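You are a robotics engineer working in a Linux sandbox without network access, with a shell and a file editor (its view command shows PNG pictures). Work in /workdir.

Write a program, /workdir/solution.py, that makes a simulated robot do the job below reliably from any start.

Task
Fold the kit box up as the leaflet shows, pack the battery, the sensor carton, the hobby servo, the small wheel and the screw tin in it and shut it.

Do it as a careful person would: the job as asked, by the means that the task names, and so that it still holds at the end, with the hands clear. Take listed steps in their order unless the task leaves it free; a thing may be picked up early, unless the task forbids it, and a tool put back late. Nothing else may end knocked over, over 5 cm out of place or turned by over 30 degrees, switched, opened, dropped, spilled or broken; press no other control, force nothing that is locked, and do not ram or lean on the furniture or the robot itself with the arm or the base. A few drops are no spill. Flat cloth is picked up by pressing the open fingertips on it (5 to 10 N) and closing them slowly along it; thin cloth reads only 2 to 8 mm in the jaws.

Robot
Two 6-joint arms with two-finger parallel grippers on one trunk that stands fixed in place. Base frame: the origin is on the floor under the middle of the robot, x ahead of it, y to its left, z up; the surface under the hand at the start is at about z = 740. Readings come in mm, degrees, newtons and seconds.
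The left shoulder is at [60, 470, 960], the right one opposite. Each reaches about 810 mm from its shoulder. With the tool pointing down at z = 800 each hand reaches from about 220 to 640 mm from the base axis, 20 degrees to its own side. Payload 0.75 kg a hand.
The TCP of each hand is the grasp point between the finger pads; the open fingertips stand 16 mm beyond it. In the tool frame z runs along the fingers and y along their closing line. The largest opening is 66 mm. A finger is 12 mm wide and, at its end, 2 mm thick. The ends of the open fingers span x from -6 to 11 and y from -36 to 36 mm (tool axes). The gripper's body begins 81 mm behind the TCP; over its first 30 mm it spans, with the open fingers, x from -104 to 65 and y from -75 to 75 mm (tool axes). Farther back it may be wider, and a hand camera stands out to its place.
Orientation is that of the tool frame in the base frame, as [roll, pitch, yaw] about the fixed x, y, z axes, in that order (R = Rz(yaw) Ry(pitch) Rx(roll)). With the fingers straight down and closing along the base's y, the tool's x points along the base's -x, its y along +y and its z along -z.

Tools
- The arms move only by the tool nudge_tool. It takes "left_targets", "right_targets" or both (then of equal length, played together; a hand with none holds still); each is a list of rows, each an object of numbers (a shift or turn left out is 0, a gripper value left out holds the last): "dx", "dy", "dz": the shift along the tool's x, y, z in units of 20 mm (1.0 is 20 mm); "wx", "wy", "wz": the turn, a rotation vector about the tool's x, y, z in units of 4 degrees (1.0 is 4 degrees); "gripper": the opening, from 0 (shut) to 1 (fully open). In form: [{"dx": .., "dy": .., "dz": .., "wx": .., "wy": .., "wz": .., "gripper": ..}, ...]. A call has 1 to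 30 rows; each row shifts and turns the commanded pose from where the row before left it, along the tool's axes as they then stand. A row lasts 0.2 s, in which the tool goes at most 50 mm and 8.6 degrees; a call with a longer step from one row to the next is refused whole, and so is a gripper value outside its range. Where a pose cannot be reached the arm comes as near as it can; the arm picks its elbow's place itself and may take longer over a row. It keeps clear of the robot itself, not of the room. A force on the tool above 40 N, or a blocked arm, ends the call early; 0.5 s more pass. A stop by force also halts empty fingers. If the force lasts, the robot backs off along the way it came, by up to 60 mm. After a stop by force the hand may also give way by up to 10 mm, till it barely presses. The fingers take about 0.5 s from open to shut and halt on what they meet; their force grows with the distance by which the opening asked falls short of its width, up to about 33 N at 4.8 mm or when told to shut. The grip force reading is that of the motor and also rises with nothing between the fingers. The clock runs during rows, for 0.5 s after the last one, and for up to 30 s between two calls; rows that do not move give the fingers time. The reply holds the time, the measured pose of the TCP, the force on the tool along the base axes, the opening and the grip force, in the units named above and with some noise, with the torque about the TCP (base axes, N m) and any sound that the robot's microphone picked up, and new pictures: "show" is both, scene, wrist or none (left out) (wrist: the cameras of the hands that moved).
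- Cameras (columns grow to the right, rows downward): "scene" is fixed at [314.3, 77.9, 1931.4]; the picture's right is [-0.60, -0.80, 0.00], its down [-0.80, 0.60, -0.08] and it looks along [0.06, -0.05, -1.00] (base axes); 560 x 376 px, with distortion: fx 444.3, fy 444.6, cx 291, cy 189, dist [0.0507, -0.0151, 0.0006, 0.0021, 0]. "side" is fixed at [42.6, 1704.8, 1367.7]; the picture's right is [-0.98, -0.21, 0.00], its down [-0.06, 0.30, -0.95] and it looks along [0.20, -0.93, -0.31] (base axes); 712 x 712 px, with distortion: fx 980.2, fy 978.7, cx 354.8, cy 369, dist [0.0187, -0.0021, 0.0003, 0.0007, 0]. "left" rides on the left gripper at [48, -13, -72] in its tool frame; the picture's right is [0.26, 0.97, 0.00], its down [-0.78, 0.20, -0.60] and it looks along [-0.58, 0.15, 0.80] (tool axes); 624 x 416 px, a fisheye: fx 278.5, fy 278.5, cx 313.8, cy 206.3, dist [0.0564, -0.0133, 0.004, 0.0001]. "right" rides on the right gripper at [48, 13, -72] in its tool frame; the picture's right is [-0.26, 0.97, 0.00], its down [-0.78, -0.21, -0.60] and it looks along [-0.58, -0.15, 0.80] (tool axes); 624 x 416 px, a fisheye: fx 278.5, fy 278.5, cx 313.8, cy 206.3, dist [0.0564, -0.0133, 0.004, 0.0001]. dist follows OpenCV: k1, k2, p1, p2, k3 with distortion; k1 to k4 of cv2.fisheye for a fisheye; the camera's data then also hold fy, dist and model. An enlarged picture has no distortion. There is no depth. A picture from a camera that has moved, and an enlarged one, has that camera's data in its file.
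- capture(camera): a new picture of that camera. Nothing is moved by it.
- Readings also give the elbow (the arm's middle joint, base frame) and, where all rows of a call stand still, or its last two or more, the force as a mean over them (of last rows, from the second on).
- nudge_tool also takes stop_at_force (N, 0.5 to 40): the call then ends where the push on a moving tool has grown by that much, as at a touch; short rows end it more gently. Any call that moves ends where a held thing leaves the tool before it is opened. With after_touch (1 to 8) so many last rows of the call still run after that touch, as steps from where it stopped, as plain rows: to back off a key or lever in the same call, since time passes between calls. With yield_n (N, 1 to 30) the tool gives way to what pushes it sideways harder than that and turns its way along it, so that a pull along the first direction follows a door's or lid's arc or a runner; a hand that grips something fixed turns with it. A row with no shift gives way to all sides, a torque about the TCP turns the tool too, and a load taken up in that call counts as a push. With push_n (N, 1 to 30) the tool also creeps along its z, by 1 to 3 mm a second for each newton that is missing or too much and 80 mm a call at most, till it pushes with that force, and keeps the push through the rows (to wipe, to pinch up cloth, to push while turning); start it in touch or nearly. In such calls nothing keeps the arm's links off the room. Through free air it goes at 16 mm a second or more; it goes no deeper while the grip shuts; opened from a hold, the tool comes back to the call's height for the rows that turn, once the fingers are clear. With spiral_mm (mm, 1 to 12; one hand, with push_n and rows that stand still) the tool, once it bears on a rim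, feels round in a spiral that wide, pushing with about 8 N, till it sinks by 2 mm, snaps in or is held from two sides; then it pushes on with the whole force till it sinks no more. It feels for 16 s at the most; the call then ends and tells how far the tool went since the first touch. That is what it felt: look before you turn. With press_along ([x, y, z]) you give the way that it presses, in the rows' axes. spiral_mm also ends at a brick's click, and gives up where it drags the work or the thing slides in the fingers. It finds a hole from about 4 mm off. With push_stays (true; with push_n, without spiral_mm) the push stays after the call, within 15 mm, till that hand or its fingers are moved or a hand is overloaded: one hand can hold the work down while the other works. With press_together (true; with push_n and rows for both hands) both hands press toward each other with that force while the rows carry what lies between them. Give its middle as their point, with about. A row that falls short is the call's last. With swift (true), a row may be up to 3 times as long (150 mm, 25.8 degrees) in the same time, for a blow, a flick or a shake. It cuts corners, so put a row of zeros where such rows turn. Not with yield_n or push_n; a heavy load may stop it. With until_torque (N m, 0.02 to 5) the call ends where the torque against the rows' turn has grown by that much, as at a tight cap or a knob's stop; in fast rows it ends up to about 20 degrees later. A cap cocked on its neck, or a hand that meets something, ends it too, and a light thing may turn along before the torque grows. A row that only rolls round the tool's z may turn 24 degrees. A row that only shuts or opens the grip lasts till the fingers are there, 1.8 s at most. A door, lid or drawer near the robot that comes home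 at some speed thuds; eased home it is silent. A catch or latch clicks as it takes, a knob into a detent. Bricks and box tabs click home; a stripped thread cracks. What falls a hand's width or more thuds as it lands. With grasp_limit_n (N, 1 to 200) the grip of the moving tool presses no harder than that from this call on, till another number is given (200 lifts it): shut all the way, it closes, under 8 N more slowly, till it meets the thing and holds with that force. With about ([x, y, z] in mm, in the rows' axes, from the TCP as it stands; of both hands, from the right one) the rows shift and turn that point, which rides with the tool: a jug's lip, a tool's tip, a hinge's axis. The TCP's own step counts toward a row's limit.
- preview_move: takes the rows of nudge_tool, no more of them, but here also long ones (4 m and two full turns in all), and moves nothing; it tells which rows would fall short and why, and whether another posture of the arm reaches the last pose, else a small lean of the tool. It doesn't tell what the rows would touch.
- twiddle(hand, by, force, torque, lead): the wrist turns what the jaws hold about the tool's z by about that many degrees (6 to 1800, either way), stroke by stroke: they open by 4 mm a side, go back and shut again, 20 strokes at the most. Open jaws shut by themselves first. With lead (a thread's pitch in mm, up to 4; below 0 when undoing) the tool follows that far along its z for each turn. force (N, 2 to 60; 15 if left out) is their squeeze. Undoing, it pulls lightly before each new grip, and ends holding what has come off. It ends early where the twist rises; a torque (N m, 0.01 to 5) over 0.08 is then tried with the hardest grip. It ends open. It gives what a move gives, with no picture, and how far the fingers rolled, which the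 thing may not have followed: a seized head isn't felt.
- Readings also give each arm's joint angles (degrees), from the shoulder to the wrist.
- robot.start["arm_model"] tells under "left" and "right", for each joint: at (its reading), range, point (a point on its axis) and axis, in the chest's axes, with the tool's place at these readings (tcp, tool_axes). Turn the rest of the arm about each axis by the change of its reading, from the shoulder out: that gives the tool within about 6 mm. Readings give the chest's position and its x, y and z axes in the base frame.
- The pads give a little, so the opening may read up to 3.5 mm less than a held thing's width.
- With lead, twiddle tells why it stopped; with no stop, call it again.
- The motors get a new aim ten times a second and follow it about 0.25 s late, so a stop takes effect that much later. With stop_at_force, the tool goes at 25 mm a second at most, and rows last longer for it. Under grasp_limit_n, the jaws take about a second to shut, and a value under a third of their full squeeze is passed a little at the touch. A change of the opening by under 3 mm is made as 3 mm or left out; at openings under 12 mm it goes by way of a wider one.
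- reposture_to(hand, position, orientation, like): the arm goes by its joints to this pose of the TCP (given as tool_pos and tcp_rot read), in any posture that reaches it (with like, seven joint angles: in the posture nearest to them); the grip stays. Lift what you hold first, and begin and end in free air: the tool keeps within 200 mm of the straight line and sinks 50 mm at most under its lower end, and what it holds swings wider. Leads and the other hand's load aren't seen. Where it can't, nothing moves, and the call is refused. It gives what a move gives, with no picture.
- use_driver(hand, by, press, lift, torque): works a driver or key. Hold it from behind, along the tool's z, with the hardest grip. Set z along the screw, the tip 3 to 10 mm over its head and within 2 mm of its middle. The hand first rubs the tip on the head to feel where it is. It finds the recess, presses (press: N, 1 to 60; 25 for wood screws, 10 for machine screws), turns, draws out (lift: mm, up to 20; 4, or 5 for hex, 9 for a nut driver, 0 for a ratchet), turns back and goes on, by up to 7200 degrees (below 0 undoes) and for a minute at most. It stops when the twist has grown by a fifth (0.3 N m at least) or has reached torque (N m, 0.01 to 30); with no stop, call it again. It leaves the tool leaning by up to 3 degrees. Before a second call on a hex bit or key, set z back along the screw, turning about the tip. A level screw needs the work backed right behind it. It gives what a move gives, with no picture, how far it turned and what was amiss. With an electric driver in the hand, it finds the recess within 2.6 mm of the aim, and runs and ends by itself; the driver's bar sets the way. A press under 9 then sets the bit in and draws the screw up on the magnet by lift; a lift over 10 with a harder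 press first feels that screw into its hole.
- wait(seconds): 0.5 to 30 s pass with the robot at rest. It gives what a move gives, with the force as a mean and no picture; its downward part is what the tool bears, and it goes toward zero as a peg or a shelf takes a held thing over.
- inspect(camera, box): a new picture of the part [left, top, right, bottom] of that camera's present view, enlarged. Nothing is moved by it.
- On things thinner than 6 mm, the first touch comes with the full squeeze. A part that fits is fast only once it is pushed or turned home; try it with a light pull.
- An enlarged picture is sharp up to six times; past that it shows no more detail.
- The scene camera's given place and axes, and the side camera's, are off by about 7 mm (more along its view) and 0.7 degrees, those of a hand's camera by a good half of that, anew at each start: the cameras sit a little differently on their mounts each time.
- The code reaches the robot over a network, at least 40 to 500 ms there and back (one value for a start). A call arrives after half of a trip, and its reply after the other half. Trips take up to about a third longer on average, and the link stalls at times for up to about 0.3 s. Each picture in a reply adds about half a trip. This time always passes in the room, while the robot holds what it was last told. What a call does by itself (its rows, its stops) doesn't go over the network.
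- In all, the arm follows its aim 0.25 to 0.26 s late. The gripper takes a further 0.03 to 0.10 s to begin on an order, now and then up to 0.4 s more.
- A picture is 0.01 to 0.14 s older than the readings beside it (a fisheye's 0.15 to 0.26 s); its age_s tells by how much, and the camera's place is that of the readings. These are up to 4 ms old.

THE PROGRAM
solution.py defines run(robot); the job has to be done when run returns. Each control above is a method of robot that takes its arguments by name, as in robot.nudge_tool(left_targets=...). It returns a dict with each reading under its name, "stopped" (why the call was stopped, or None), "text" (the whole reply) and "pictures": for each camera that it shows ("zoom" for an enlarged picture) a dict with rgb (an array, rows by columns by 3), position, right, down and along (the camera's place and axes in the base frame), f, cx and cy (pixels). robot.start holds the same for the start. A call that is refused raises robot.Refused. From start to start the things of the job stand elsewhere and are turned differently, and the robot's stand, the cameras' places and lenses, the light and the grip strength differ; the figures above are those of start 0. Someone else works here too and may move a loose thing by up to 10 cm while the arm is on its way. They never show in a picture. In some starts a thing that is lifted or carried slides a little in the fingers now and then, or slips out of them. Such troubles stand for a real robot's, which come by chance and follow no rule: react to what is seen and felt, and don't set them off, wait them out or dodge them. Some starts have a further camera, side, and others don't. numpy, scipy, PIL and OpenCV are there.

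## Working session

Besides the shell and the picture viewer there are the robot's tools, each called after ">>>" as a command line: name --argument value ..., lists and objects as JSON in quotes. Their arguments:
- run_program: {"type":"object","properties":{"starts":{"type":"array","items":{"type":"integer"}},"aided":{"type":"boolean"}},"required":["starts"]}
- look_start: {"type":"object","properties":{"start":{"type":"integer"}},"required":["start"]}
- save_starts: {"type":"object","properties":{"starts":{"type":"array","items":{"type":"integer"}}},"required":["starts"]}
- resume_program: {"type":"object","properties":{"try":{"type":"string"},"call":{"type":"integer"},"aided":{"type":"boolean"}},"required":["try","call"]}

Start 0 reads:
clock: 0.0
left_tool_pos: [363.6, 205.2, 1041.3]
left_tcp_rot: [179.5, -0.7, 179.9]
left_force: [0.8, -1.1, 0.1]
left_ft_torque: [0.02, -0.01, 0.03]
left_gripper_width: 65.9
left_gripper_force: 0.1
left_joint angles: [41.1, 9.1, 0.0, 82.0, 0.1, 89.8, 40.9]
left_elbow: [140.1, 400.1, 1247.0]
right_tool_pos: [342.2, -81.4, 998.6]
right_tcp_rot: [-179.2, -0.5, -179.7]
right_force: [0.8, 0.3, 0.2]
right_ft_torque: [0.02, -0.05, 0.02]
right_gripper_width: 65.9
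right_gripper_force: 0.0
right_joint angles: [54.0, 25.7, 0.0, 65.6, 0.0, 89.7, 53.6]
right_elbow: [168.0, -320.9, 1205.1]
chest position: [0.1, 0.0, 960.2]
chest axes: [[1.0, 0.0, 0.0], [0.0, 1.0, 0.0], [0.0, 0.0, 1.0]]
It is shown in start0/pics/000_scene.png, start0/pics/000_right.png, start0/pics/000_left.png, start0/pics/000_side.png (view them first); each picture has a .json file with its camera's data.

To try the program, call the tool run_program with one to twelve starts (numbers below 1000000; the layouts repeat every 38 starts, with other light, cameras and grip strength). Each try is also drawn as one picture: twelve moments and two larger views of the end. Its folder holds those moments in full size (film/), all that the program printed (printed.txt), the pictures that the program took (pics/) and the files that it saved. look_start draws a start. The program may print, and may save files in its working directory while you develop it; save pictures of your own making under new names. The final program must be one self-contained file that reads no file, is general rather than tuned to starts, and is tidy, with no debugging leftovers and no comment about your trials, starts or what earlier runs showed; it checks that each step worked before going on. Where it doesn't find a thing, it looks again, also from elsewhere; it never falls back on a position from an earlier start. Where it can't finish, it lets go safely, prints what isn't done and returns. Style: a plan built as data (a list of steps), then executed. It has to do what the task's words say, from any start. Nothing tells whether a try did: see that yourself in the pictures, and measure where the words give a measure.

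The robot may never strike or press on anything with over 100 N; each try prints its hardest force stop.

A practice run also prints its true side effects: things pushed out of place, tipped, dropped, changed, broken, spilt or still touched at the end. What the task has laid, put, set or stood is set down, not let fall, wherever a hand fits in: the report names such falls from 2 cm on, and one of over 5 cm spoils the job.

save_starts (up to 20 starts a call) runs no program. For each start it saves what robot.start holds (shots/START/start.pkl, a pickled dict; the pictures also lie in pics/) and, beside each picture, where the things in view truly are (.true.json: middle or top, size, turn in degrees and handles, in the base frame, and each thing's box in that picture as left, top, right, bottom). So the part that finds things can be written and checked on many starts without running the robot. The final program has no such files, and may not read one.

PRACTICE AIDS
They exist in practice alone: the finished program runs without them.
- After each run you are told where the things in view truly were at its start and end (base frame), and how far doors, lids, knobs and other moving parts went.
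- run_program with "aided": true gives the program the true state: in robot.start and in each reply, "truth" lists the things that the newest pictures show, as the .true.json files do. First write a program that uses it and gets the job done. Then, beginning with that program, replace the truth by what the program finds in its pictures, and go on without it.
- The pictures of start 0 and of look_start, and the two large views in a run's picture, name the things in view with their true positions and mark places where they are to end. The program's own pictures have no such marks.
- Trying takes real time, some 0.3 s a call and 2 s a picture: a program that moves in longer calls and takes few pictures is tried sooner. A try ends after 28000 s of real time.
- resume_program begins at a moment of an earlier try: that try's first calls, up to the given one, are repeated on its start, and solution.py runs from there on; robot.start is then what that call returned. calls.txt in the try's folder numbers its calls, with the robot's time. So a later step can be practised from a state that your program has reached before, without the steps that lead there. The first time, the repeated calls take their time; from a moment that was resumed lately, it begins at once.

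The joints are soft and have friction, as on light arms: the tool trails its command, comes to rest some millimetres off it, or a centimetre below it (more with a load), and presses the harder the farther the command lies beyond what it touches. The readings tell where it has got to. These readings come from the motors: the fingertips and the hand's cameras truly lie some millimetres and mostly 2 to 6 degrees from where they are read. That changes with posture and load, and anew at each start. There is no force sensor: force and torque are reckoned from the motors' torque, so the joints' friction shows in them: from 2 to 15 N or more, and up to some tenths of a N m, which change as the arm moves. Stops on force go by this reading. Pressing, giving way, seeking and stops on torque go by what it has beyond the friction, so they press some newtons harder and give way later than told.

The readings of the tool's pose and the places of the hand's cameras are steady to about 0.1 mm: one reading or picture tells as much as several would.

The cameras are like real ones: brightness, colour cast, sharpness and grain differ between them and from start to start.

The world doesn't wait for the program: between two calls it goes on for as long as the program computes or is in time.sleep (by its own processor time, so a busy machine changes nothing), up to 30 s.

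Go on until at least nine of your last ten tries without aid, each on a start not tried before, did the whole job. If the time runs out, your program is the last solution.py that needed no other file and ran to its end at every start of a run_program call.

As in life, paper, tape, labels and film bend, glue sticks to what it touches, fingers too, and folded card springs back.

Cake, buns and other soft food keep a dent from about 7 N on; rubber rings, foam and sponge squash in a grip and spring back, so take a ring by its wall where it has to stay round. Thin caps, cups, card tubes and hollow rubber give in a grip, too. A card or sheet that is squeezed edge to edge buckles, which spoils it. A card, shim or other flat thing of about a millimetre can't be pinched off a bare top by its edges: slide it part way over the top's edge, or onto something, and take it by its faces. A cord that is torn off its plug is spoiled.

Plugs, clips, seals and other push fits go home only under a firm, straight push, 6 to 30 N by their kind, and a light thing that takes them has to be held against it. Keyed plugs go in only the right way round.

```bash
cd /workdir; ls -laR . | head -50; cat start0/pics/*.json; nproc; free -g; python3 -V; pip list 2>/dev/null
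```

```text
.:
total 16
drwxr-xr-x  4 agent agent 4096 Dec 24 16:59 .
drwxr-xr-x 22 root  root  4096 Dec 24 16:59 ..
drwxr-xr-x  2 agent agent 4096 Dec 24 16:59 pics
drwxr-xr-x  3 agent agent 4096 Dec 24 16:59 start0

./pics:
total 8
drwxr-xr-x 2 agent agent 4096 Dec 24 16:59 .
drwxr-xr-x 4 agent agent 4096 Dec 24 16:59 ..

./start0:
total 12
drwxr-xr-x 3 agent agent 4096 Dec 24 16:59 .
drwxr-xr-x 4 agent agent 4096 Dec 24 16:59 ..
drwxr-xr-x 2 agent agent 4096 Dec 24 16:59 pics

./start0/pics:
total 1632
drwxr-xr-x 2 agent agent   4096 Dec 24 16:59 .
drwxr-xr-x 3 agent agent   4096 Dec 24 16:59 ..
-rw-r--r-- 1 agent agent    271 Jan  1  1970 000_left.json
-rw-r--r-- 1 agent agent 354878 Jan  1  1970 000_left.png
-rw-r--r-- 1 agent agent    273 Jan  1  1970 000_right.json
-rw-r--r-- 1 agent agent 384038 Jan  1  1970 000_right.png
-rw-r--r-- 1 agent agent    274 Jan  1  1970 000_scene.json
-rw-r--r-- 1 agent agent 339766 Jan  1  1970 000_scene.png
-rw-r--r-- 1 agent agent    275 Jan  1  1970 000_side.json
-rw-r--r-- 1 agent agent 564921 Jan  1  1970 000_side.png
{"position": [315.0, 191.9, 1114.1], "right": [-0.2535, 0.9672, 0.0119], "down": [0.7839, 0.1982, 0.5884], "along": [0.5668, 0.1585, -0.8085], "f": 278.5, "cx": 313.8, "cy": 206.3, "fy": 278.5, "dist": [0.0564, -0.0133, 0.004, 0.0001], "model": "fisheye", "age_s": 0.189}{"position": [294.8, -67.2, 1071.1], "right": [0.2512, 0.9678, -0.0158], "down": [0.7829, -0.1936, 0.5913], "along": [0.5692, -0.1609, -0.8063], "f": 278.5, "cx": 313.8, "cy": 206.3, "fy": 278.5, "dist": [0.0564, -0.0133, 0.004, 0.0001], "model": "fisheye", "age_s": 0.219}{"position": [314.3, 77.9, 1931.4], "right": [-0.6018, -0.7987, 0.0], "down": [-0.7964, 0.6001, -0.0758], "along": [0.0605, -0.0456, -0.9971], "f": 444.3, "cx": 291.0, "cy": 189.0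, "fy": 444.6, "dist": [0.0507, -0.0151, 0.0006, 0.0021, 0], "model": "radial", "age_s": 0.131}{"position": [42.6, 1704.8, 1367.7], "right": [-0.9786, -0.2057, 0.0], "down": [-0.0637, 0.3032, -0.9508], "along": [0.1956, -0.9304, -0.3099], "f": 980.2, "cx": 354.8, "cy": 369.0, "fy": 978.7, "dist": [0.0187, -0.0021, 0.0003, 0.0007, 0], "model": "radial", "age_s": 0.117}2
               total        used        free      shared  buff/cache   available
Mem:               3           0           3           0           0           3
Swap:              0           0           0
Python 3.13.15
```

View /workdir/start0/pics/000_scene.png

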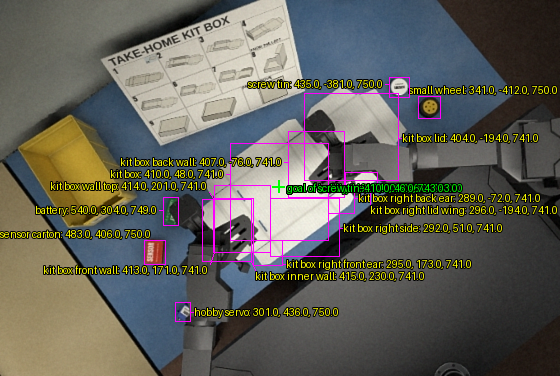

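View /workdir/start0/pics/000_right.png

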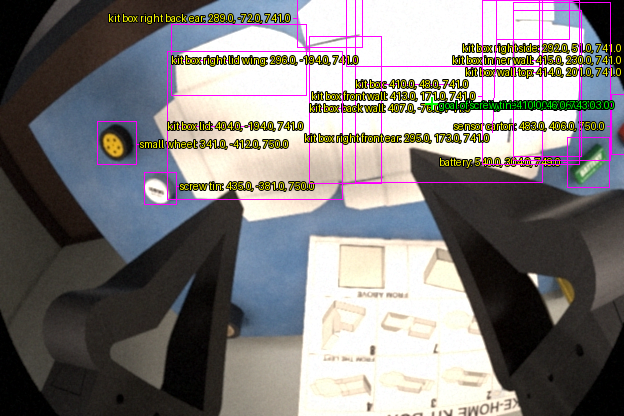

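View /workdir/start0/pics/000_left.png

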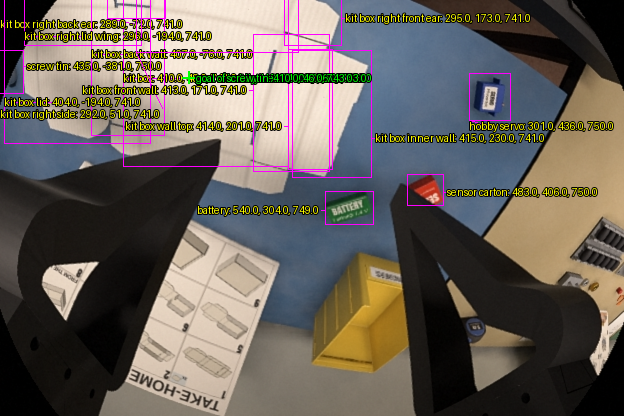

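View /workdir/start0/pics/000_side.png

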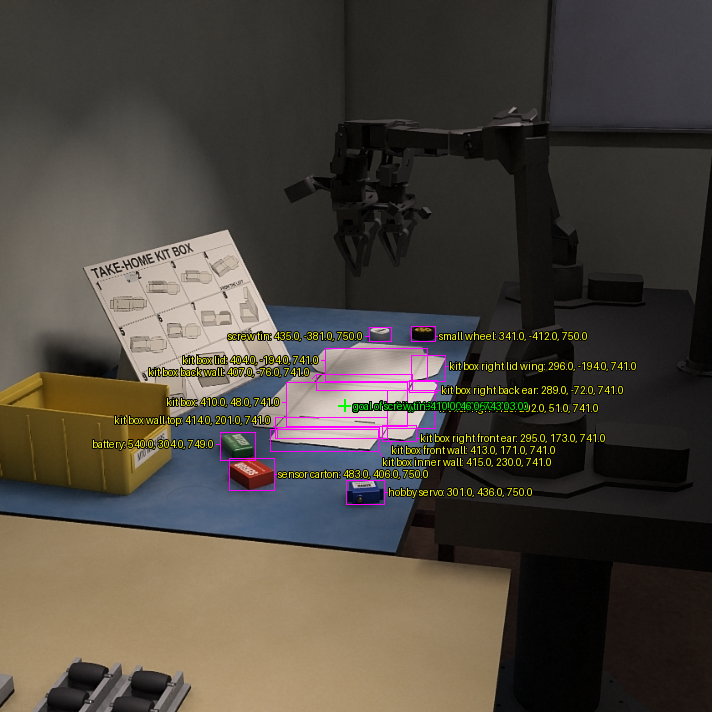

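>>> save_starts --starts '[0,1,2,3,4,5,6,7,8,9,10,11,12,13,14,15,16,17,18,19]'

```text
shots/0: start.pkl, pics/000_scene.true.json, pics/000_right.true.json, pics/000_left.true.json, pics/000_side.true.json
shots/1: start.pkl, pics/000_scene.true.json, pics/000_right.true.json, pics/000_left.true.json, pics/000_side.true.json
shots/2: start.pkl, pics/000_scene.true.json, pics/000_right.true.json, pics/000_left.true.json, pics/000_side.true.json
shots/3: start.pkl, pics/000_scene.true.json, pics/000_right.true.json, pics/000_left.true.json, pics/000_side.true.json
shots/4: start.pkl, pics/000_scene.true.json, pics/000_right.true.json, pics/000_left.true.json, pics/000_side.true.json
shots/5: start.pkl, pics/000_scene.true.json, pics/000_right.true.json, pics/000_left.true.json, pics/000_side.true.json
shots/6: start.pkl, pics/000_scene.true.json, pics/000_right.true.json, pics/000_left.true.json, pics/000_side.true.json
shots/7: start.pkl, pics/000_scene.true.json, pics/000_right.true.json, pics/000_left.true.json, pics/000_side.true.json
shots/8: start.pkl, pics/000_scene.true.json, pics/000_right.true.json, pics/000_left.true.json, pics/000_side.true.json
shots/9: start.pkl, pics/000_scene.true.json, pics/000_right.true.json, pics/000_left.true.json, pics/000_side.true.json
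shots/10: start.pkl, pics/000_scene.true.json, pics/000_right.true.json, pics/000_left.true.json, pics/000_side.true.json
shots/11: start.pkl, pics/000_scene.true.json, pics/000_right.true.json, pics/000_left.true.json, pics/000_side.true.json
shots/12: start.pkl, pics/000_scene.true.json, pics/000_right.true.json, pics/000_left.true.json, pics/000_side.true.json
shots/13: start.pkl, pics/000_scene.true.json, pics/000_right.true.json, pics/000_left.true.json, pics/000_side.true.json
shots/14: start.pkl, pics/000_scene.true.json, pics/000_right.true.json, pics/000_left.true.json, pics/000_side.true.json
shots/15: start.pkl, pics/000_scene.true.json, pics/000_right.true.json, pics/000_left.true.json, pics/000_side.true.json
shots/16: start.pkl, pics/000_scene.true.json, pics/000_right.true.json, pics/000_left.true.json, pics/000_side.true.json
shots/17: start.pkl, pics/000_scene.true.json, pics/000_right.true.json, pics/000_left.true.json, pics/000_side.true.json
shots/18: start.pkl, pics/000_scene.true.json, pics/000_right.true.json, pics/000_left.true.json, pics/000_side.true.json
shots/19: start.pkl, pics/000_scene.true.json, pics/000_right.true.json, pics/000_left.true.json, pics/000_side.true.json
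```

```bash
cd /workdir; ls -R shots | head -40; python3 -c "
import numpy, scipy, cv2, PIL; print(numpy.__version__, scipy.__version__, cv2.__version__, PIL.__version__)
import matplotlib"; cat shots/0/pics/*scene.true.json
```

```text
shots:
0
1
10
11
12
13
14
15
16
17
18
19
2
3
4
5
6
7
8
9

shots/0:
pics
start.pkl

shots/0/pics:
000_left.json
000_left.png
000_left.true.json
000_right.json
000_right.png
000_right.true.json
000_scene.json
000_scene.png
000_scene.true.json
000_side.json
000_side.png
000_side.true.json

2.3.5 1.16.1 4.12.0 12.3.0
{"time_s": 0.0, "things": [{"name": "kit box", "centre": [410.0, 48.0, 741.0], "size": [183.0, 193.0, 3.0], "yaw": 179.0, "tilt": 0, "foot_top_z": [740.0, 743.0], "box": [230, 143, 328, 240]}, {"name": "battery", "centre": [540.0, 304.0, 749.0], "size": [70.0, 37.0, 19.0], "yaw": 128.0, "tilt": 0, "foot_top_z": [740.0, 759.0], "box": [163, 197, 178, 225]}, {"name": "kit box inside", "top": [410.0, 46.0, 743.0], "size": [156.0, 156.0], "yaw": 179.0}, {"name": "sensor carton", "centre": [483.0, 406.0, 750.0], "size": [60.0, 44.0, 21.0], "yaw": -41.0, "tilt": 0, "foot_top_z": [740.0, 761.0], "box": [144, 240, 165, 264]}, {"name": "hobby servo", "centre": [301.0, 436.0, 750.0], "size": [54.0, 44.0, 20.0], "yaw": 20.0, "tilt": 0, "foot_top_z": [740.0, 760.0], "box": [175, 302, 190, 321]}, {"name": "small wheel", "centre": [341.0, -412.0, 750.0], "size": [54.0, 54.0, 20.0], "yaw": 125.0, "tilt": 0, "foot_top_z": [740.0, 760.0], "box": [418, 96, 440, 118]}, {"name": "screw tin", "centre": [435.0, -381.0, 750.0], "size": [48.0, 48.0, 20.0], "yaw": 57.0, "tilt": 0, "foot_top_z": [740.0, 760.0], "box": [389, 77, 409, 97]}, {"name": "kit box right back ear", "centre": [289.0, -72.0, 741.0], "handles": [[293.0, -95.0, 741.0]], "moves": "turns",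 "axis": [-1.0, 0.02, 0.0], "pivot": [289.0, -43.0, 741.0], "now": 0.0, "shut_open": [90.0, 0.0], "box": [328, 187, 354, 213]}, {"name": "kit box back wall", "centre": [407.0, -76.0, 741.0], "moves": "turns", "axis": [-1.0, 0.02, 0.0], "pivot": [408.0, -49.0, 741.0], "now": -0.0, "shut_open": [90.0, 0.0], "box": [288, 131, 344, 197]}, {"name": "kit box right lid wing", "centre": [296.0, -194.0, 741.0], "handles": [[280.0, -206.0, 741.0]], "moves": "turns", "axis": [0.02, 1.0, 0.0], "pivot": [317.0, -192.0, 741.0], "now": 0.0, "shut_open": [90.0, 0.0], "box": [345, 172, 377, 187]}, {"name": "kit box lid", "centre": [404.0, -194.0, 741.0], "moves": "turns", "axis": [-1.0, 0.02, 0.0], "pivot": [407.0, -102.0, 741.0], "now": 0.0, "shut_open": [90.0, 0.0], "box": [304, 93, 398, 180]}, {"name": "kit box right side", "centre": [292.0, 51.0, 741.0], "moves": "turns", "axis": [0.02, 1.0, 0.0], "pivot": [319.0, 50.0, 741.0], "now": 0.0, "shut_open": [90.0, 0.0], "box": [270, 198, 339, 256]}, {"name": "kit box wall top", "centre": [414.0, 201.0, 741.0], "moves": "turns", "axis": [1.0, -0.02, 0.0], "pivot": [414.0, 197.0, 741.0], "now": -0.0, "shut_open": [90.0, 0.0], "box": [213, 198, 253, 252]}, {"name": "kit box front wall", "centre": [413.0, 171.0, 741.0], "moves": "turns", "axis": [1.0, -0.02, 0.0], "pivot": [413.0, 144.0, 741.0], "now": -0.0, "shut_open": [90.0, 0.0], "box": [214, 185, 270, 252]}, {"name": "kit box inner wall", "centre": [415.0, 230.0, 741.0], "handles": [[415.0, 248.0, 741.0]], "moves": "turns", "axis": [1.0, -0.02, 0.0], "pivot": [414.0, 204.0, 741.0], "now": -0.0, "shut_open": [90.0, 0.0], "box": [202, 199, 251, 261]}, {"name": "kit box right front ear", "centre": [295.0, 173.0, 741.0], "handles": [[300.0, 196.0, 741.0]], "moves": "turns", "axis": [1.0, -0.02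, 0.0], "pivot": [294.0, 144.0, 741.0], "now": -0.0, "shut_open": [90.0, 0.0], "box": [253, 240, 282, 265]}]}Traceback (most recent call last):
  File "<string>", line 3, in <module>
    import matplotlib
ModuleNotFoundError: No module named 'matplotlib'
```

```bash
cd /workdir; python3 -c "
import pickle, json
s=pickle.load(open('shots/0/start.pkl','rb'))
for k,v in s.items():
    if k=='pictures':
        for c,p in v.items(): print(c,{a:(b if a!='rgb' else b.shape) for a,b in p.items()})
    else: print(k,':',v)
for i in range(20):
    T={}
    import glob
    for f in glob.glob(f'shots/{i}/pics/*.true.json'):
        for t in json.load(open(f))['things']: T[t['name']]=t
    print('---',i, len(T))
    for n,t in T.items():
        if 'moves' not in t: print('  ',n,t.get('centre',t.get('top')),t['size'],t['yaw'])
"

```

```text
stopped : None
text : clock: 0.0
left_tool_pos: [363.6, 205.2, 1041.3]
left_tcp_rot: [179.5, -0.7, 179.9]
left_force: [0.8, -1.1, 0.1]
left_ft_torque: [0.02, -0.01, 0.03]
left_gripper_width: 65.9
left_gripper_force: 0.1
left_joint angles: [41.1, 9.1, 0.0, 82.0, 0.1, 89.8, 40.9]
left_elbow: [140.1, 400.1, 1247.0]
right_tool_pos: [342.2, -81.4, 998.6]
right_tcp_rot: [-179.2, -0.5, -179.7]
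right_force: [0.8, 0.3, 0.2]
right_ft_torque: [0.02, -0.05, 0.02]
right_gripper_width: 65.9
right_gripper_force: 0.0
right_joint angles: [54.0, 25.7, 0.0, 65.6, 0.0, 89.7, 53.6]
right_elbow: [168.0, -320.9, 1205.1]
chest position: [0.1, 0.0, 960.2]
chest axes: [[1.0, 0.0, 0.0], [0.0, 1.0, 0.0], [0.0, 0.0, 1.0]]
clock : 0.0
left_tool_pos : [363.6, 205.2, 1041.3]
left_tcp_rot : [179.5, -0.7, 179.9]
left_force : [0.8, -1.1, 0.1]
left_ft_torque : [0.02, -0.01, 0.03]
left_gripper_width : 65.9
left_gripper_force : 0.1
left_joint angles : [41.1, 9.1, 0.0, 82.0, 0.1, 89.8, 40.9]
left_elbow : [140.1, 400.1, 1247.0]
right_tool_pos : [342.2, -81.4, 998.6]
right_tcp_rot : [-179.2, -0.5, -179.7]
right_force : [0.8, 0.3, 0.2]
right_ft_torque : [0.02, -0.05, 0.02]
right_gripper_width : 65.9
right_gripper_force : 0.0
right_joint angles : [54.0, 25.7, 0.0, 65.6, 0.0, 89.7, 53.6]
right_elbow : [168.0, -320.9, 1205.1]
chest position : [0.1, 0.0, 960.2]
chest axes : [[1.0, 0.0, 0.0], [0.0, 1.0, 0.0], [0.0, 0.0, 1.0]]
scene {'position': array([ 314.3,   77.9, 1931.4]), 'right': array([-0.6018, -0.7987,  0.    ]), 'down': array([-0.7964,  0.6001, -0.0758]), 'along': array([ 0.0605, -0.0456, -0.9971]), 'f': 444.3, 'cx': 291.0, 'cy': 189.0, 'fy': 444.6, 'dist': array([ 0.0507, -0.0151,  0.0006,  0.0021,  0.    ]), 'model': 'radial', 'age_s': 0.131, 'rgb': (376, 560, 3)}
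right {'position': array([ 294.8,  -67.2, 1071.1]), 'right': array([ 0.2512,  0.9678, -0.0158]), 'down': array([ 0.7829, -0.1936,  0.5913]), 'along': array([ 0.5692, -0.1609, -0.8063]), 'f': 278.5, 'cx': 313.8, 'cy': 206.3, 'fy': 278.5, 'dist': array([ 0.0564, -0.0133,  0.004 ,  0.0001]), 'model': 'fisheye', 'age_s': 0.219, 'rgb': (416, 624, 3)}
left {'position': array([ 315. ,  191.9, 1114.1]), 'right': array([-0.2535,  0.9672,  0.0119]), 'down': array([0.7839, 0.1982, 0.5884]), 'along': array([ 0.5668,  0.1585, -0.8085]), 'f': 278.5, 'cx': 313.8, 'cy': 206.3, 'fy': 278.5, 'dist': array([ 0.0564, -0.0133,  0.004 ,  0.0001]), 'model': 'fisheye', 'age_s': 0.189, 'rgb': (416, 624, 3)}
side {'position': array([  42.6, 1704.8, 1367.7]), 'right': array([-0.9786, -0.2057,  0.    ]), 'down': array([-0.0637,  0.3032, -0.9508]), 'along': array([ 0.1956, -0.9304, -0.3099]), 'f': 980.2, 'cx': 354.8, 'cy': 369.0, 'fy': 978.7, 'dist': array([ 0.0187, -0.0021,  0.0003,  0.0007,  0.    ]), 'model': 'radial', 'age_s': 0.117, 'rgb': (712, 712, 3)}
arm_model : {'left': {'at': [41.08, 9.07, 0.0, 82.03, 0.09, 89.82, 40.92], 'range': [[-175.0, 175.0], [-104.0, 70.0], [0.0, 0.0], [2.0, 178.0], [-175.0, 175.0], [-105.0, 126.0], [-175.0, 175.0]], 'point': [[60.0, 470.0, -48.0], [60.0, 470.0, 0.0], [60.0, 470.0, 0.0], [140.0, 400.3, 286.9], [290.7, 268.9, 283.0], [366.1, 203.2, 281.0], [364.7, 204.1, 176.3]], 'axis': [[0.0, 0.0, -1.0], [0.6572, 0.7538, 0.0], [0.0, 0.0, 0.0], [0.6572, 0.7538, 0.0], [-0.7536, 0.657, 0.0194], [0.6571, 0.7538, -0.0016], [0.0133, -0.0095, 0.9999]], 'slides': [False, False, False, False, False, False, False], 'tcp': [363.5, 205.1, 81.3], 'tool_axes': [[-0.9999, 0.0019, 0.0125], [0.002, 1.0, 0.0095], [-0.0125, 0.0095, -0.9999]]}, 'right': {'at': [53.99, 25.67, 0.0, 65.55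, 0.02, 89.74, 53.63], 'range': [[-175.0, 175.0], [-104.0, 70.0], [0.0, 0.0], [2.0, 178.0], [-175.0, 175.0], [-105.0, 126.0], [-175.0, 175.0]], 'point': [[60.0, -470.0, -48.0], [60.0, -470.0, 0.0], [60.0, -470.0, 0.0], [168.0, -321.5, 244.6], [285.5, -159.7, 240.3], [344.3, -78.9, 238.2], [343.3, -80.2, 133.5]], 'axis': [[0.0, 0.0, 1.0], [-0.8089, 0.588, 0.0], [0.0, 0.0, 0.0], [-0.8089, 0.588, 0.0], [0.5878, 0.8087, -0.0213], [-0.8089, 0.588, 0.0004], [-0.0101, -0.0133, -0.9999]], 'slides': [False, False, False, False, False, False, False], 'tcp': [342.4, -81.5, 38.5], 'tool_axes': [[-0.9999, -0.0053, 0.0094], [-0.0055, 0.9999, -0.0132], [-0.0093, -0.0133, -0.9999]]}}
--- 0 16
   kit box [410.0, 48.0, 741.0] [183.0, 193.0, 3.0] 179.0
   battery [540.0, 304.0, 749.0] [70.0, 37.0, 19.0] 128.0
   kit box inside [410.0, 46.0, 743.0] [156.0, 156.0] 179.0
   sensor carton [483.0, 406.0, 750.0] [60.0, 44.0, 21.0] -41.0
   hobby servo [301.0, 436.0, 750.0] [54.0, 44.0, 20.0] 20.0
   small wheel [341.0, -412.0, 750.0] [54.0, 54.0, 20.0] 125.0
   screw tin [435.0, -381.0, 750.0] [48.0, 48.0, 20.0] 57.0
--- 1 16
   kit box [373.0, 34.0, 741.0] [183.0, 193.0, 3.0] 168.0
   battery [309.0, 475.0, 749.0] [70.0, 37.0, 19.0] -81.0
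   kit box inside [372.0, 32.0, 743.0] [156.0, 156.0] 168.0
   sensor carton [578.0, 318.0, 750.0] [60.0, 44.0, 21.0] 172.0
   hobby servo [338.0, 389.0, 750.0] [54.0, 44.0, 20.0] -110.0
   small wheel [364.0, -425.0, 750.0] [54.0, 54.0, 20.0] -38.0
   screw tin [546.0, -292.0, 750.0] [48.0, 48.0, 20.0] 117.0
--- 2 16
   kit box [428.0, 11.0, 741.0] [183.0, 193.0, 3.0] -176.0
   battery [359.0, 315.0, 749.0] [70.0, 37.0, 19.0] -76.0
   kit box inside [428.0, 9.0, 743.0] [156.0, 156.0] -176.0
   sensor carton [464.0, 290.0, 750.0] [60.0, 44.0, 21.0] -102.0
   hobby servo [284.0, 198.0, 750.0] [54.0, 44.0, 20.0] -166.0
   small wheel [283.0, -407.0, 750.0] [54.0, 54.0, 20.0] 140.0
   screw tin [374.0, -395.0, 750.0] [48.0, 48.0, 20.0] 94.0
--- 3 16
   kit box [486.0, 12.0, 741.0] [183.0, 193.0, 3.0] -167.0
   battery [362.0, 390.0, 749.0] [70.0, 37.0, 19.0] 179.0
   kit box inside [487.0, 10.0, 743.0] [156.0, 156.0] -167.0
   sensor carton [636.0, 255.0, 750.0] [60.0, 44.0, 21.0] 59.0
   hobby servo [553.0, 316.0, 750.0] [54.0, 44.0, 20.0] 107.0
   small wheel [549.0, -454.0, 750.0] [54.0, 54.0, 20.0] 15.0
   screw tin [426.0, -387.0, 750.0] [48.0, 48.0, 20.0] -74.0
--- 4 16
   kit box [440.0, 23.0, 741.0] [183.0, 193.0, 3.0] -165.0
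   battery [398.0, 322.0, 749.0] [70.0, 37.0, 19.0] 169.0
   kit box inside [441.0, 21.0, 743.0] [156.0, 156.0] -165.0
   sensor carton [635.0, 277.0, 750.0] [60.0, 44.0, 21.0] 82.0
   hobby servo [522.0, 360.0, 750.0] [54.0, 44.0, 20.0] -159.0
   small wheel [311.0, -393.0, 750.0] [54.0, 54.0, 20.0] 103.0
   screw tin [403.0, -504.0, 750.0] [48.0, 48.0, 20.0] -69.0
--- 5 16
   kit box [346.0, 77.0, 741.0] [183.0, 193.0, 3.0] 158.0
   battery [372.0, 367.0, 749.0] [70.0, 37.0, 19.0] -161.0
   kit box inside [345.0, 75.0, 743.0] [156.0, 156.0] 158.0
   sensor carton [466.0, 323.0, 750.0] [60.0, 44.0, 21.0] -7.0
   hobby servo [284.0, 376.0, 750.0] [54.0, 44.0, 20.0] 99.0
   small wheel [291.0, -413.0, 750.0] [54.0, 54.0, 20.0] -26.0
   screw tin [449.0, -484.0, 750.0] [48.0, 48.0, 20.0] 152.0
--- 6 15
   kit box [407.0, 153.0, 741.0] [183.0, 193.0, 3.0] -166.0
   battery [252.0, 477.0, 749.0] [70.0, 37.0, 19.0] -61.0
   kit box inside [407.0, 152.0, 743.0] [156.0, 156.0] -166.0
   sensor carton [481.0, 454.0, 750.0] [60.0, 44.0, 21.0] 81.0
   hobby servo [307.0, 605.0, 750.0] [54.0, 44.0, 20.0] -71.0
   small wheel [272.0, -225.0, 750.0] [54.0, 54.0, 20.0] -156.0
   screw tin [451.0, -281.0, 750.0] [48.0, 48.0, 20.0] 73.0
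--- 7 16
   kit box [349.0, 122.0, 741.0] [183.0, 193.0, 3.0] 161.0
   battery [258.0, 368.0, 749.0] [70.0, 37.0, 19.0] 19.0
   kit box inside [348.0, 121.0, 743.0] [156.0, 156.0] 161.0
   sensor carton [585.0, 357.0, 750.0] [60.0, 44.0, 21.0] 173.0
   hobby servo [459.0, 443.0, 750.0] [54.0, 44.0, 20.0] -152.0
   small wheel [549.0, -320.0, 750.0] [54.0, 54.0, 20.0] 83.0
   screw tin [580.0, -233.0, 750.0] [48.0, 48.0, 20.0] 5.0
--- 8 16
   kit box [391.0, 44.0, 741.0] [183.0, 193.0, 3.0] 177.0
   battery [597.0, 263.0, 749.0] [70.0, 37.0, 19.0] 139.0
   kit box inside [391.0, 43.0, 743.0] [156.0, 156.0] 177.0
   sensor carton [495.0, 368.0, 750.0] [60.0, 44.0, 21.0] -112.0
   hobby servo [348.0, 368.0, 750.0] [54.0, 44.0, 20.0] 155.0
   small wheel [443.0, -421.0, 750.0] [54.0, 54.0, 20.0] -113.0
   screw tin [580.0, -333.0, 750.0] [48.0, 48.0, 20.0] -153.0
--- 9 16
   kit box [416.0, 80.0, 741.0] [183.0, 193.0, 3.0] -166.0
   battery [313.0, 374.0, 749.0] [70.0, 37.0, 19.0] 152.0
   kit box inside [417.0, 78.0, 743.0] [156.0, 156.0] -166.0
   sensor carton [431.0, 493.0, 750.0] [60.0, 44.0, 21.0] 56.0
   hobby servo [337.0, 461.0, 750.0] [54.0, 44.0, 20.0] 13.0
   small wheel [352.0, -392.0, 750.0] [54.0, 54.0, 20.0] 137.0
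   screw tin [471.0, -357.0, 750.0] [48.0, 48.0, 20.0] -153.0
--- 10 16
   kit box [367.0, 125.0, 741.0] [183.0, 193.0, 3.0] -168.0
   battery [425.0, 408.0, 749.0] [70.0, 37.0, 19.0] -116.0
   kit box inside [367.0, 124.0, 743.0] [156.0, 156.0] -168.0
   sensor carton [520.0, 355.0, 750.0] [60.0, 44.0, 21.0] -51.0
   hobby servo [290.0, 399.0, 750.0] [54.0, 44.0, 20.0] -78.0
   small wheel [289.0, -426.0, 750.0] [54.0, 54.0, 20.0] 121.0
   screw tin [299.0, -337.0, 750.0] [48.0, 48.0, 20.0] -102.0
--- 11 16
   kit box [385.0, 176.0, 741.0] [183.0, 193.0, 3.0] 178.0
   battery [512.0, 483.0, 749.0] [70.0, 37.0, 19.0] 173.0
   kit box inside [385.0, 174.0, 743.0] [156.0, 156.0] 178.0
   sensor carton [362.0, 506.0, 750.0] [60.0, 44.0, 21.0] 83.0
   hobby servo [224.0, 496.0, 750.0] [54.0, 44.0, 20.0] 60.0
   small wheel [270.0, -242.0, 750.0] [54.0, 54.0, 20.0] 129.0
   screw tin [439.0, -257.0, 750.0] [48.0, 48.0, 20.0] 158.0
--- 12 16
   kit box [378.0, 51.0, 741.0] [183.0, 193.0, 3.0] 166.0
   battery [474.0, 414.0, 749.0] [70.0, 37.0, 19.0] -39.0
   kit box inside [378.0, 50.0, 743.0] [156.0, 156.0] 166.0
   sensor carton [383.0, 353.0, 750.0] [60.0, 44.0, 21.0] -129.0
   hobby servo [237.0, 262.0, 750.0] [54.0, 44.0, 20.0] -115.0
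   small wheel [294.0, -408.0, 750.0] [54.0, 54.0, 20.0] -84.0
   screw tin [537.0, -496.0, 750.0] [48.0, 48.0, 20.0] -31.0
--- 13 16
   kit box [359.0, 54.0, 741.0] [183.0, 193.0, 3.0] 164.0
   battery [633.0, 260.0, 749.0] [70.0, 37.0, 19.0] -89.0
   kit box inside [359.0, 52.0, 743.0] [156.0, 156.0] 164.0
   sensor carton [437.0, 447.0, 750.0] [60.0, 44.0, 21.0] 79.0
   hobby servo [515.0, 286.0, 750.0] [54.0, 44.0, 20.0] -164.0
   small wheel [241.0, -423.0, 750.0] [54.0, 54.0, 20.0] 177.0
   screw tin [366.0, -459.0, 750.0] [48.0, 48.0, 20.0] -85.0
--- 14 16
   kit box [380.0, -32.0, 741.0] [183.0, 193.0, 3.0] -175.0
   battery [428.0, 256.0, 749.0] [70.0, 37.0, 19.0] -129.0
   kit box inside [380.0, -34.0, 743.0] [156.0, 156.0] -175.0
   sensor carton [538.0, 208.0, 750.0] [60.0, 44.0, 21.0] 71.0
   hobby servo [287.0, 377.0, 750.0] [54.0, 44.0, 20.0] 98.0
   small wheel [315.0, -499.0, 750.0] [54.0, 54.0, 20.0] 93.0
   screw tin [432.0, -519.0, 750.0] [48.0, 48.0, 20.0] 58.0
--- 15 16
   kit box [362.0, 133.0, 741.0] [183.0, 193.0, 3.0] 177.0
   battery [450.0, 559.0, 749.0] [70.0, 37.0, 19.0] 120.0
   kit box inside [362.0, 131.0, 743.0] [156.0, 156.0] 177.0
   sensor carton [306.0, 393.0, 750.0] [60.0, 44.0, 21.0] -142.0
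   hobby servo [510.0, 344.0, 750.0] [54.0, 44.0, 20.0] 99.0
   small wheel [255.0, -309.0, 750.0] [54.0, 54.0, 20.0] -163.0
   screw tin [597.0, -202.0, 750.0] [48.0, 48.0, 20.0] -105.0
--- 16 16
   kit box [474.0, -54.0, 741.0] [183.0, 193.0, 3.0] 4.0
   battery [458.0, 367.0, 749.0] [70.0, 37.0, 19.0] 6.0
   kit box inside [474.0, -53.0, 743.0] [156.0, 156.0] 4.0
   sensor carton [593.0, 356.0, 750.0] [60.0, 44.0, 21.0] -173.0
   hobby servo [351.0, 405.0, 750.0] [54.0, 44.0, 20.0] -38.0
   small wheel [423.0, -364.0, 750.0] [54.0, 54.0, 20.0] -20.0
   screw tin [615.0, -302.0, 750.0] [48.0, 48.0, 20.0] -137.0
--- 17 16
   kit box [425.0, 171.0, 741.0] [183.0, 193.0, 3.0] 173.0
   battery [368.0, 614.0, 749.0] [70.0, 37.0, 19.0] 97.0
   kit box inside [424.0, 169.0, 743.0] [156.0, 156.0] 173.0
   sensor carton [344.0, 503.0, 750.0] [60.0, 44.0, 21.0] -133.0
   hobby servo [578.0, 409.0, 750.0] [54.0, 44.0, 20.0] -4.0
   small wheel [288.0, -301.0, 750.0] [54.0, 54.0, 20.0] 94.0
   screw tin [559.0, -276.0, 750.0] [48.0, 48.0, 20.0] -140.0
--- 18 16
   kit box [379.0, 17.0, 741.0] [183.0, 193.0, 3.0] 164.0
   battery [686.0, 201.0, 749.0] [70.0, 37.0, 19.0] 162.0
   kit box inside [378.0, 16.0, 743.0] [156.0, 156.0] 164.0
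   sensor carton [447.0, 329.0, 750.0] [60.0, 44.0, 21.0] 76.0
   hobby servo [354.0, 357.0, 750.0] [54.0, 44.0, 20.0] -56.0
   small wheel [413.0, -456.0, 750.0] [54.0, 54.0, 20.0] -141.0
   screw tin [250.0, -398.0, 750.0] [48.0, 48.0, 20.0] 13.0
--- 19 16
   kit box [434.0, 55.0, 741.0] [183.0, 193.0, 3.0] -167.0
   battery [542.0, 333.0, 749.0] [70.0, 37.0, 19.0] 9.0
   kit box inside [434.0, 54.0, 743.0] [156.0, 156.0] -167.0
   sensor carton [643.0, 337.0, 750.0] [60.0, 44.0, 21.0] 87.0
   hobby servo [395.0, 401.0, 750.0] [54.0, 44.0, 20.0] -8.0
   small wheel [485.0, -440.0, 750.0] [54.0, 54.0, 20.0] -75.0
   screw tin [588.0, -351.0, 750.0] [48.0, 48.0, 20.0] 170.0
```

```bash
cd /workdir; mkdir -p tmp; python3 -c "
from PIL import Image
ims=[Image.open(f'shots/{i}/pics/000_scene.png') for i in range(20)]
print([i.size for i in ims])
for k in range(2):
    W=Image.new('RGB',(560*3,376*3))
    for j in range(9): W.paste(ims[k*9+j],(560*(j%3),376*(j//3)))
    W.save(f'tmp/m{k}.png')
"

```

```text
[(560, 376), (560, 376), (560, 376), (560, 376), (560, 376), (560, 376), (560, 376), (560, 376), (560, 376), (560, 376), (560, 376), (560, 376), (560, 376), (560, 376), (560, 376), (560, 376), (560, 376), (560, 376), (560, 376), (560, 376)]
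```

View /workdir/tmp/m0.png

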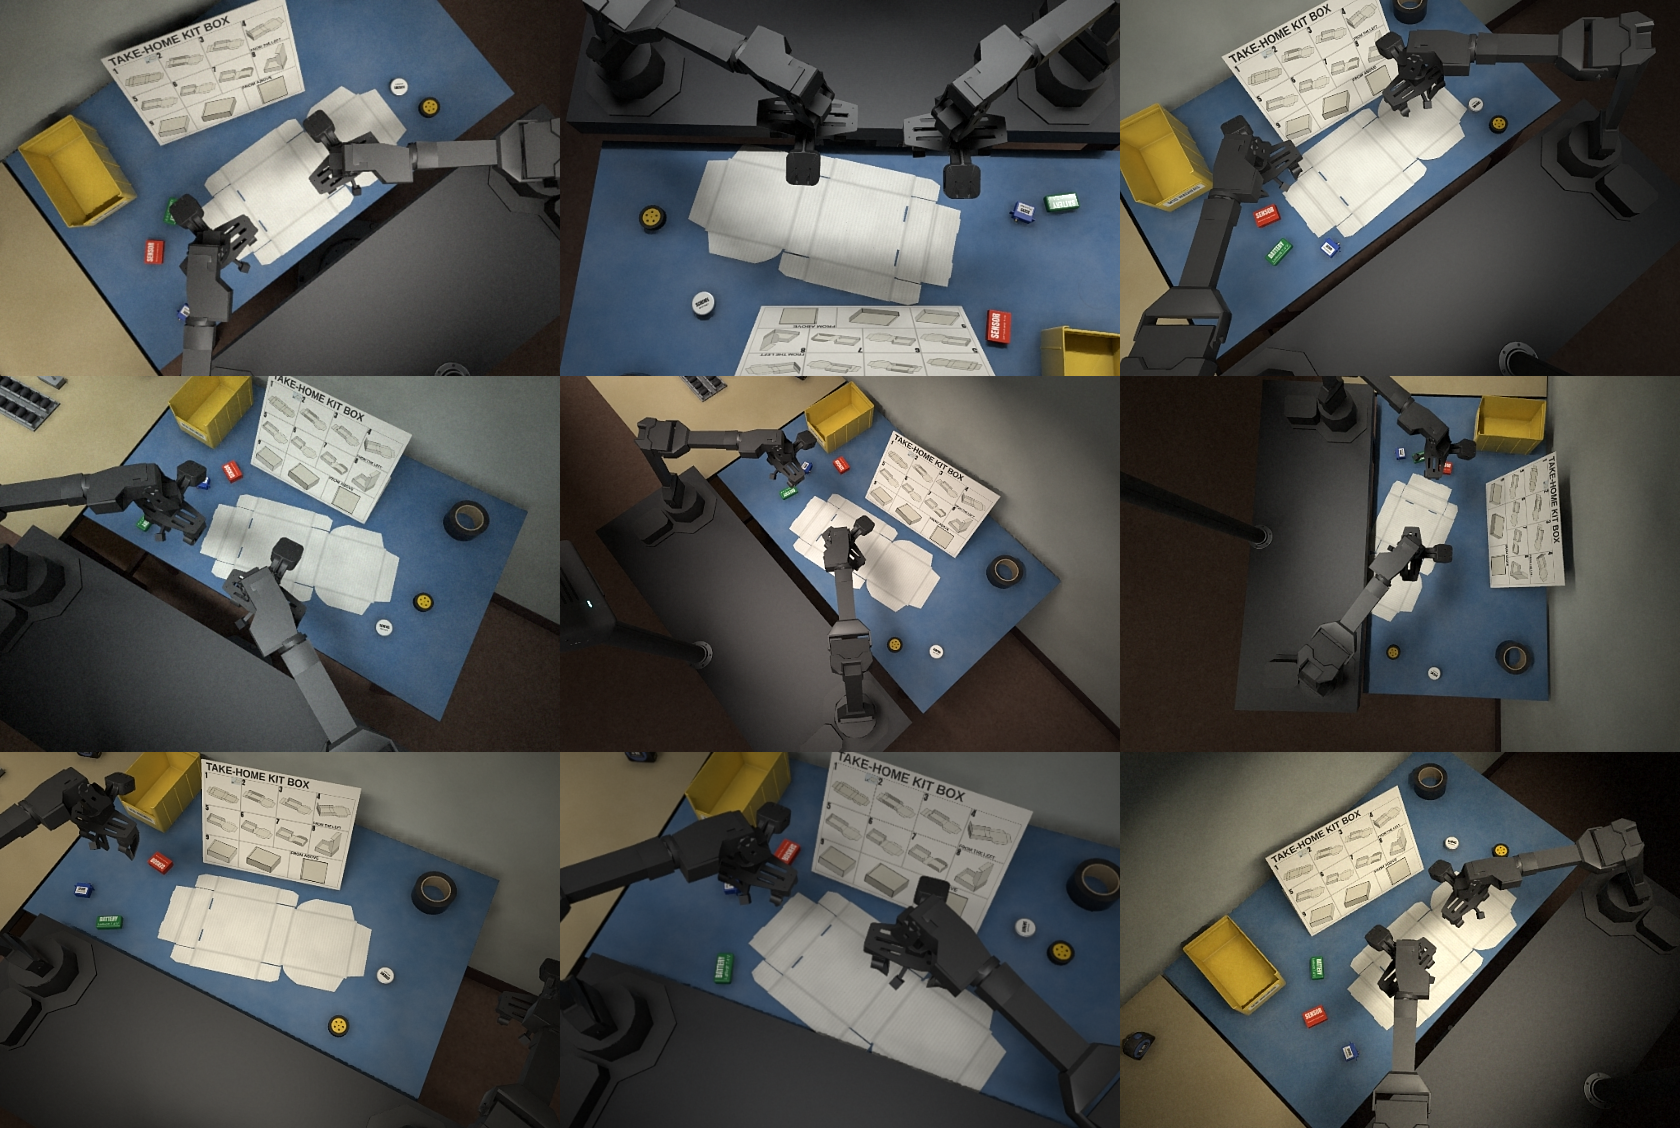

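>>> save_starts --starts '[20,21,22,23,24,25,26,27,28,29,30,31,32,33,34,35,36,37]'

```text
shots/20: start.pkl, pics/000_scene.true.json, pics/000_right.true.json, pics/000_left.true.json, pics/000_side.true.json
shots/21: start.pkl, pics/000_scene.true.json, pics/000_right.true.json, pics/000_left.true.json, pics/000_side.true.json
shots/22: start.pkl, pics/000_scene.true.json, pics/000_right.true.json, pics/000_left.true.json, pics/000_side.true.json
shots/23: start.pkl, pics/000_scene.true.json, pics/000_right.true.json, pics/000_left.true.json, pics/000_side.true.json
shots/24: start.pkl, pics/000_scene.true.json, pics/000_right.true.json, pics/000_left.true.json, pics/000_side.true.json
shots/25: start.pkl, pics/000_scene.true.json, pics/000_right.true.json, pics/000_left.true.json, pics/000_side.true.json
shots/26: start.pkl, pics/000_scene.true.json, pics/000_right.true.json, pics/000_left.true.json, pics/000_side.true.json
shots/27: start.pkl, pics/000_scene.true.json, pics/000_right.true.json, pics/000_left.true.json, pics/000_side.true.json
shots/28: start.pkl, pics/000_scene.true.json, pics/000_right.true.json, pics/000_left.true.json, pics/000_side.true.json
shots/29: start.pkl, pics/000_scene.true.json, pics/000_right.true.json, pics/000_left.true.json, pics/000_side.true.json
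shots/30: start.pkl, pics/000_scene.true.json, pics/000_right.true.json, pics/000_left.true.json, pics/000_side.true.json
shots/31: start.pkl, pics/000_scene.true.json, pics/000_right.true.json, pics/000_left.true.json, pics/000_side.true.json
shots/32: start.pkl, pics/000_scene.true.json, pics/000_right.true.json, pics/000_left.true.json, pics/000_side.true.json
shots/33: start.pkl, pics/000_scene.true.json, pics/000_right.true.json, pics/000_left.true.json, pics/000_side.true.json
shots/34: start.pkl, pics/000_scene.true.json, pics/000_right.true.json, pics/000_left.true.json, pics/000_side.true.json
shots/35: start.pkl, pics/000_scene.true.json, pics/000_right.true.json, pics/000_left.true.json, pics/000_side.true.json
shots/36: start.pkl, pics/000_scene.true.json, pics/000_right.true.json, pics/000_left.true.json, pics/000_side.true.json
shots/37: start.pkl, pics/000_scene.true.json, pics/000_right.true.json, pics/000_left.true.json, pics/000_side.true.json
```

```bash
cd /workdir; cat > solution.py <<'EOF'
import numpy as np, json
from PIL import Image
def run(robot):
    for i,b in enumerate([[195,0,375,140],[200,25,280,85],[280,30,360,95],[200,65,280,125],[275,75,355,140],[150,110,380,250],[150,115,270,235],[260,130,380,250]]):
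        r=robot.inspect(camera='scene',box=b)
        p=r['pictures']['zoom']
        print({k:(v if k!='rgb' else v.shape) for k,v in p.items()})
        print(r['text'])
        Image.fromarray(p['rgb']).save(f'z{i}.png')
    print(json.dumps(robot.start.get('truth'),indent=0).replace('\n',''))
    print([m for m in dir(robot) if not m.startswith('_')])
EOF
```

```text
(no output)
```

>>> run_program --starts '[6]' --aided true

```text
start 6: the program ran to its end; ended at 1 s after 8 calls; force stops 0; side effects: none; picture: runs/003_start6/film.png
truly, at the start (base frame, mm): kit box middle [407.0, 153.0, 741.0], turned -166.0 degrees; battery middle [252.0, 477.0, 749.0], turned -61.0 degrees; kit box inside top [407.0, 152.0, 743.0], turned -166.0 degrees; sensor carton middle [481.0, 454.0, 750.0], turned 81.0 degrees; hobby servo middle [307.0, 605.0, 750.0], turned -71.0 degrees; small wheel middle [272.0, -225.0, 750.0], turned -156.0 degrees; screw tin middle [451.0, -281.0, 750.0], turned 73.0 degrees; kit box inner wall middle [363.0, 331.0, 741.0], turned to -0.0 degrees (shut 90.0, open 0.0); kit box wall top middle [370.0, 302.0, 741.0], turned to -0.0 degrees (shut 90.0, open 0.0); kit box front wall middle [377.0, 273.0, 741.0], turned to -0.0 degrees (shut 90.0, open 0.0); kit box left front ear middle [492.0, 301.0, 741.0], turned to -0.0 degrees (shut 90.0, open 0.0); kit box right front ear middle [263.0, 244.0, 741.0], turned to -0.0 degrees (shut 90.0, open 0.0); kit box left side middle [522.0, 182.0, 741.0], turned to 0.0 degrees (shut 90.0, open 0.0); kit box right side middle [292.0, 125.0, 741.0], turned to 0.0 degrees (shut 90.0, open 0.0); kit box lid flap middle [492.0, -191.0, 741.0], turned to 0.0 degrees (shut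 90.0, open 0.0)
truly, at the end (base frame, mm): kit box middle [407.0, 153.0, 741.0], turned -166.0 degrees; battery middle [252.0, 477.0, 749.0], turned -61.0 degrees; kit box inside top [407.0, 152.0, 743.0], turned -166.0 degrees; sensor carton middle [481.0, 454.0, 750.0], turned 81.0 degrees; hobby servo middle [307.0, 605.0, 750.0], turned -71.0 degrees; small wheel middle [272.0, -225.0, 750.0], turned -156.0 degrees; screw tin middle [451.0, -281.0, 750.0], turned 73.0 degrees; kit box inner wall middle [363.0, 331.0, 741.0], turned to -0.0 degrees (shut 90.0, open 0.0); kit box wall top middle [370.0, 302.0, 741.0], turned to -0.0 degrees (shut 90.0, open 0.0); kit box front wall middle [377.0, 273.0, 741.0], turned to -0.0 degrees (shut 90.0, open 0.0); kit box left front ear middle [492.0, 301.0, 741.0], turned to -0.0 degrees (shut 90.0, open 0.0); kit box right front ear middle [263.0, 244.0, 741.0], turned to -0.0 degrees (shut 90.0, open 0.0); kit box left side middle [522.0, 182.0, 741.0], turned to 0.0 degrees (shut 90.0, open 0.0); kit box right side middle [292.0, 125.0, 741.0], turned to 0.0 degrees (shut 90.0, open 0.0); kit box lid flap middle [492.0, -191.0, 741.0], turned to 0.0 degrees (shut 90.0, open 0.0)
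truly, parts that move: kit box inner wall turns from 90 (shut) to 0 (open) degrees: -0 at the start, -0 to -0 on the way, -0 at the end; kit box wall top turns from 90 (shut) to 0 (open) degrees: -0 at the start, -0 to -0 on the way, -0 at the end; kit box front wall turns from 90 (shut) to 0 (open) degrees: -0 at the start, -0 to -0 on the way, -0 at the end; kit box left front ear turns from 90 (shut) to 0 (open) degrees: -0 at the start, -0 to -0 on the way, -0 at the end; kit box right front ear turns from 90 (shut) to 0 (open) degrees: -0 at the start, -0 to -0 on the way, -0 at the end; kit box left side turns from 90 (shut) to 0 (open) degrees: 0 at the start, 0 to 0 on the way, 0 at the end; kit box right side turns from 90 (shut) to 0 (open) degrees: 0 at the start, 0 to 0 on the way, 0 at the end; kit box lid flap turns from 90 (shut) to 0 (open) degrees: 0 at the start, 0 to 0 on the way, 0 at the end
45, -0.9225]), 'f': 1393.2, 'cx': 189.5, 'cy': 184.5, 'age_s': 0.1, 'rgb': (375, 560, 3)}
3.13 times; it has an f, cx and cy of its own
[{"name": "kit box","centre": [407.0,153.0,741.0],"size": [183.0,193.0,3.0],"yaw": -166.0,"tilt": 0,"foot_top_z": [740.0,743.0]},{"name": "battery","centre": [252.0,477.0,749.0],"size": [70.0,37.0,19.0],"yaw": -61.0,"tilt": 0,"foot_top_z": [740.0,759.0]},{"name": "kit box inside","top": [407.0,152.0,743.0],"size": [156.0,156.0],"yaw": -166.0},{"name": "sensor carton","centre": [481.0,454.0,750.0],"size": [60.0,44.0,21.0],"yaw": 81.0,"tilt": 0,"foot_top_z": [740.0,761.0]},{"name": "hobby servo","centre": [307.0,605.0,750.0],"size": [54.0,44.0,20.0],"yaw": -71.0,"tilt": 0,"foot_top_z": [740.0,760.0]},{"name": "small wheel","centre": [272.0,-225.0,750.0],"size": [54.0,54.0,20.0],"yaw": -156.0,"tilt": 0,"foot_top_z": [740.0,760.0]},{"name":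 "screw tin","centre": [451.0,-281.0,750.0],"size": [48.0,48.0,20.0],"yaw": 73.0,"tilt": 0,"foot_top_z": [740.0,760.0]},{"name": "kit box inner wall","centre": [363.0,331.0,741.0],"handles": [[359.0,348.0,741.0]],"moves": "turns","axis": [0.97,0.24,0.0],"pivot": [369.0,305.0,741.0],"now": -0.0,"shut_open": [90.0,0.0]},{"name": "kit box wall top","centre": [370.0,302.0,741.0],"moves": "turns","axis": [0.97,0.24,0.0],"pivot": [371.0,299.0,741.0],"now": -0.0,"shut_open": [90.0,0.0]},{"name": "kit box front wall","centre": [377.0,273.0,741.0],"moves": "turns","axis": [0.97,0.24,0.0],"pivot": [384.0,247.0,741.0],"now": -0.0,"shut_open": [90.0,0.0]},{"name": "kit box left front ear","centre": [492.0,301.0,741.0],"handles": [[476.0,320.0,741.0]],"moves": "turns","axis": [0.97,0.24,0.0],"pivot": [500.0,272.0,741.0],"now": -0.0,"shut_open": [90.0,0.0]},{"name": "kit box right front ear","centre": [263.0,244.0,741.0],"handles": [[262.0,267.0,741.0]],"moves": "turns","axis": [0.97,0.24,0.0],"pivot": [269.0,215.0,741.0],"now": -0.0,"shut_open": [90.0,0.0]},{"name": "kit box left side","centre": [522.0,182.0,741.0],"moves": "turns","axis": [0.24,-0.97,0.0],"pivot": [496.0,175.0,741.0],"now": 0.0,"shut_open": [90.0,0.0]},{"name": "kit box right side","centre": [292.0,125.0,741.0],"moves": "turns","axis": [-0.24,0.97,0.0],"pivot": [318.0,132.0,741.0],"now": 0.0,"shut_open": [90.0,0.0]},{"name": "kit box lid flap","centre": [492.0,-191.0,741.0],"handles": [[495.0,-205.0,741.0]],"moves": "turns","axis": [-0.97,-0.24,0.0],"pivot": [486.0,-170.0,741.0],"now": 0.0,"shut_open": [90.0,0.0]}]
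['Refused', 'start']
```

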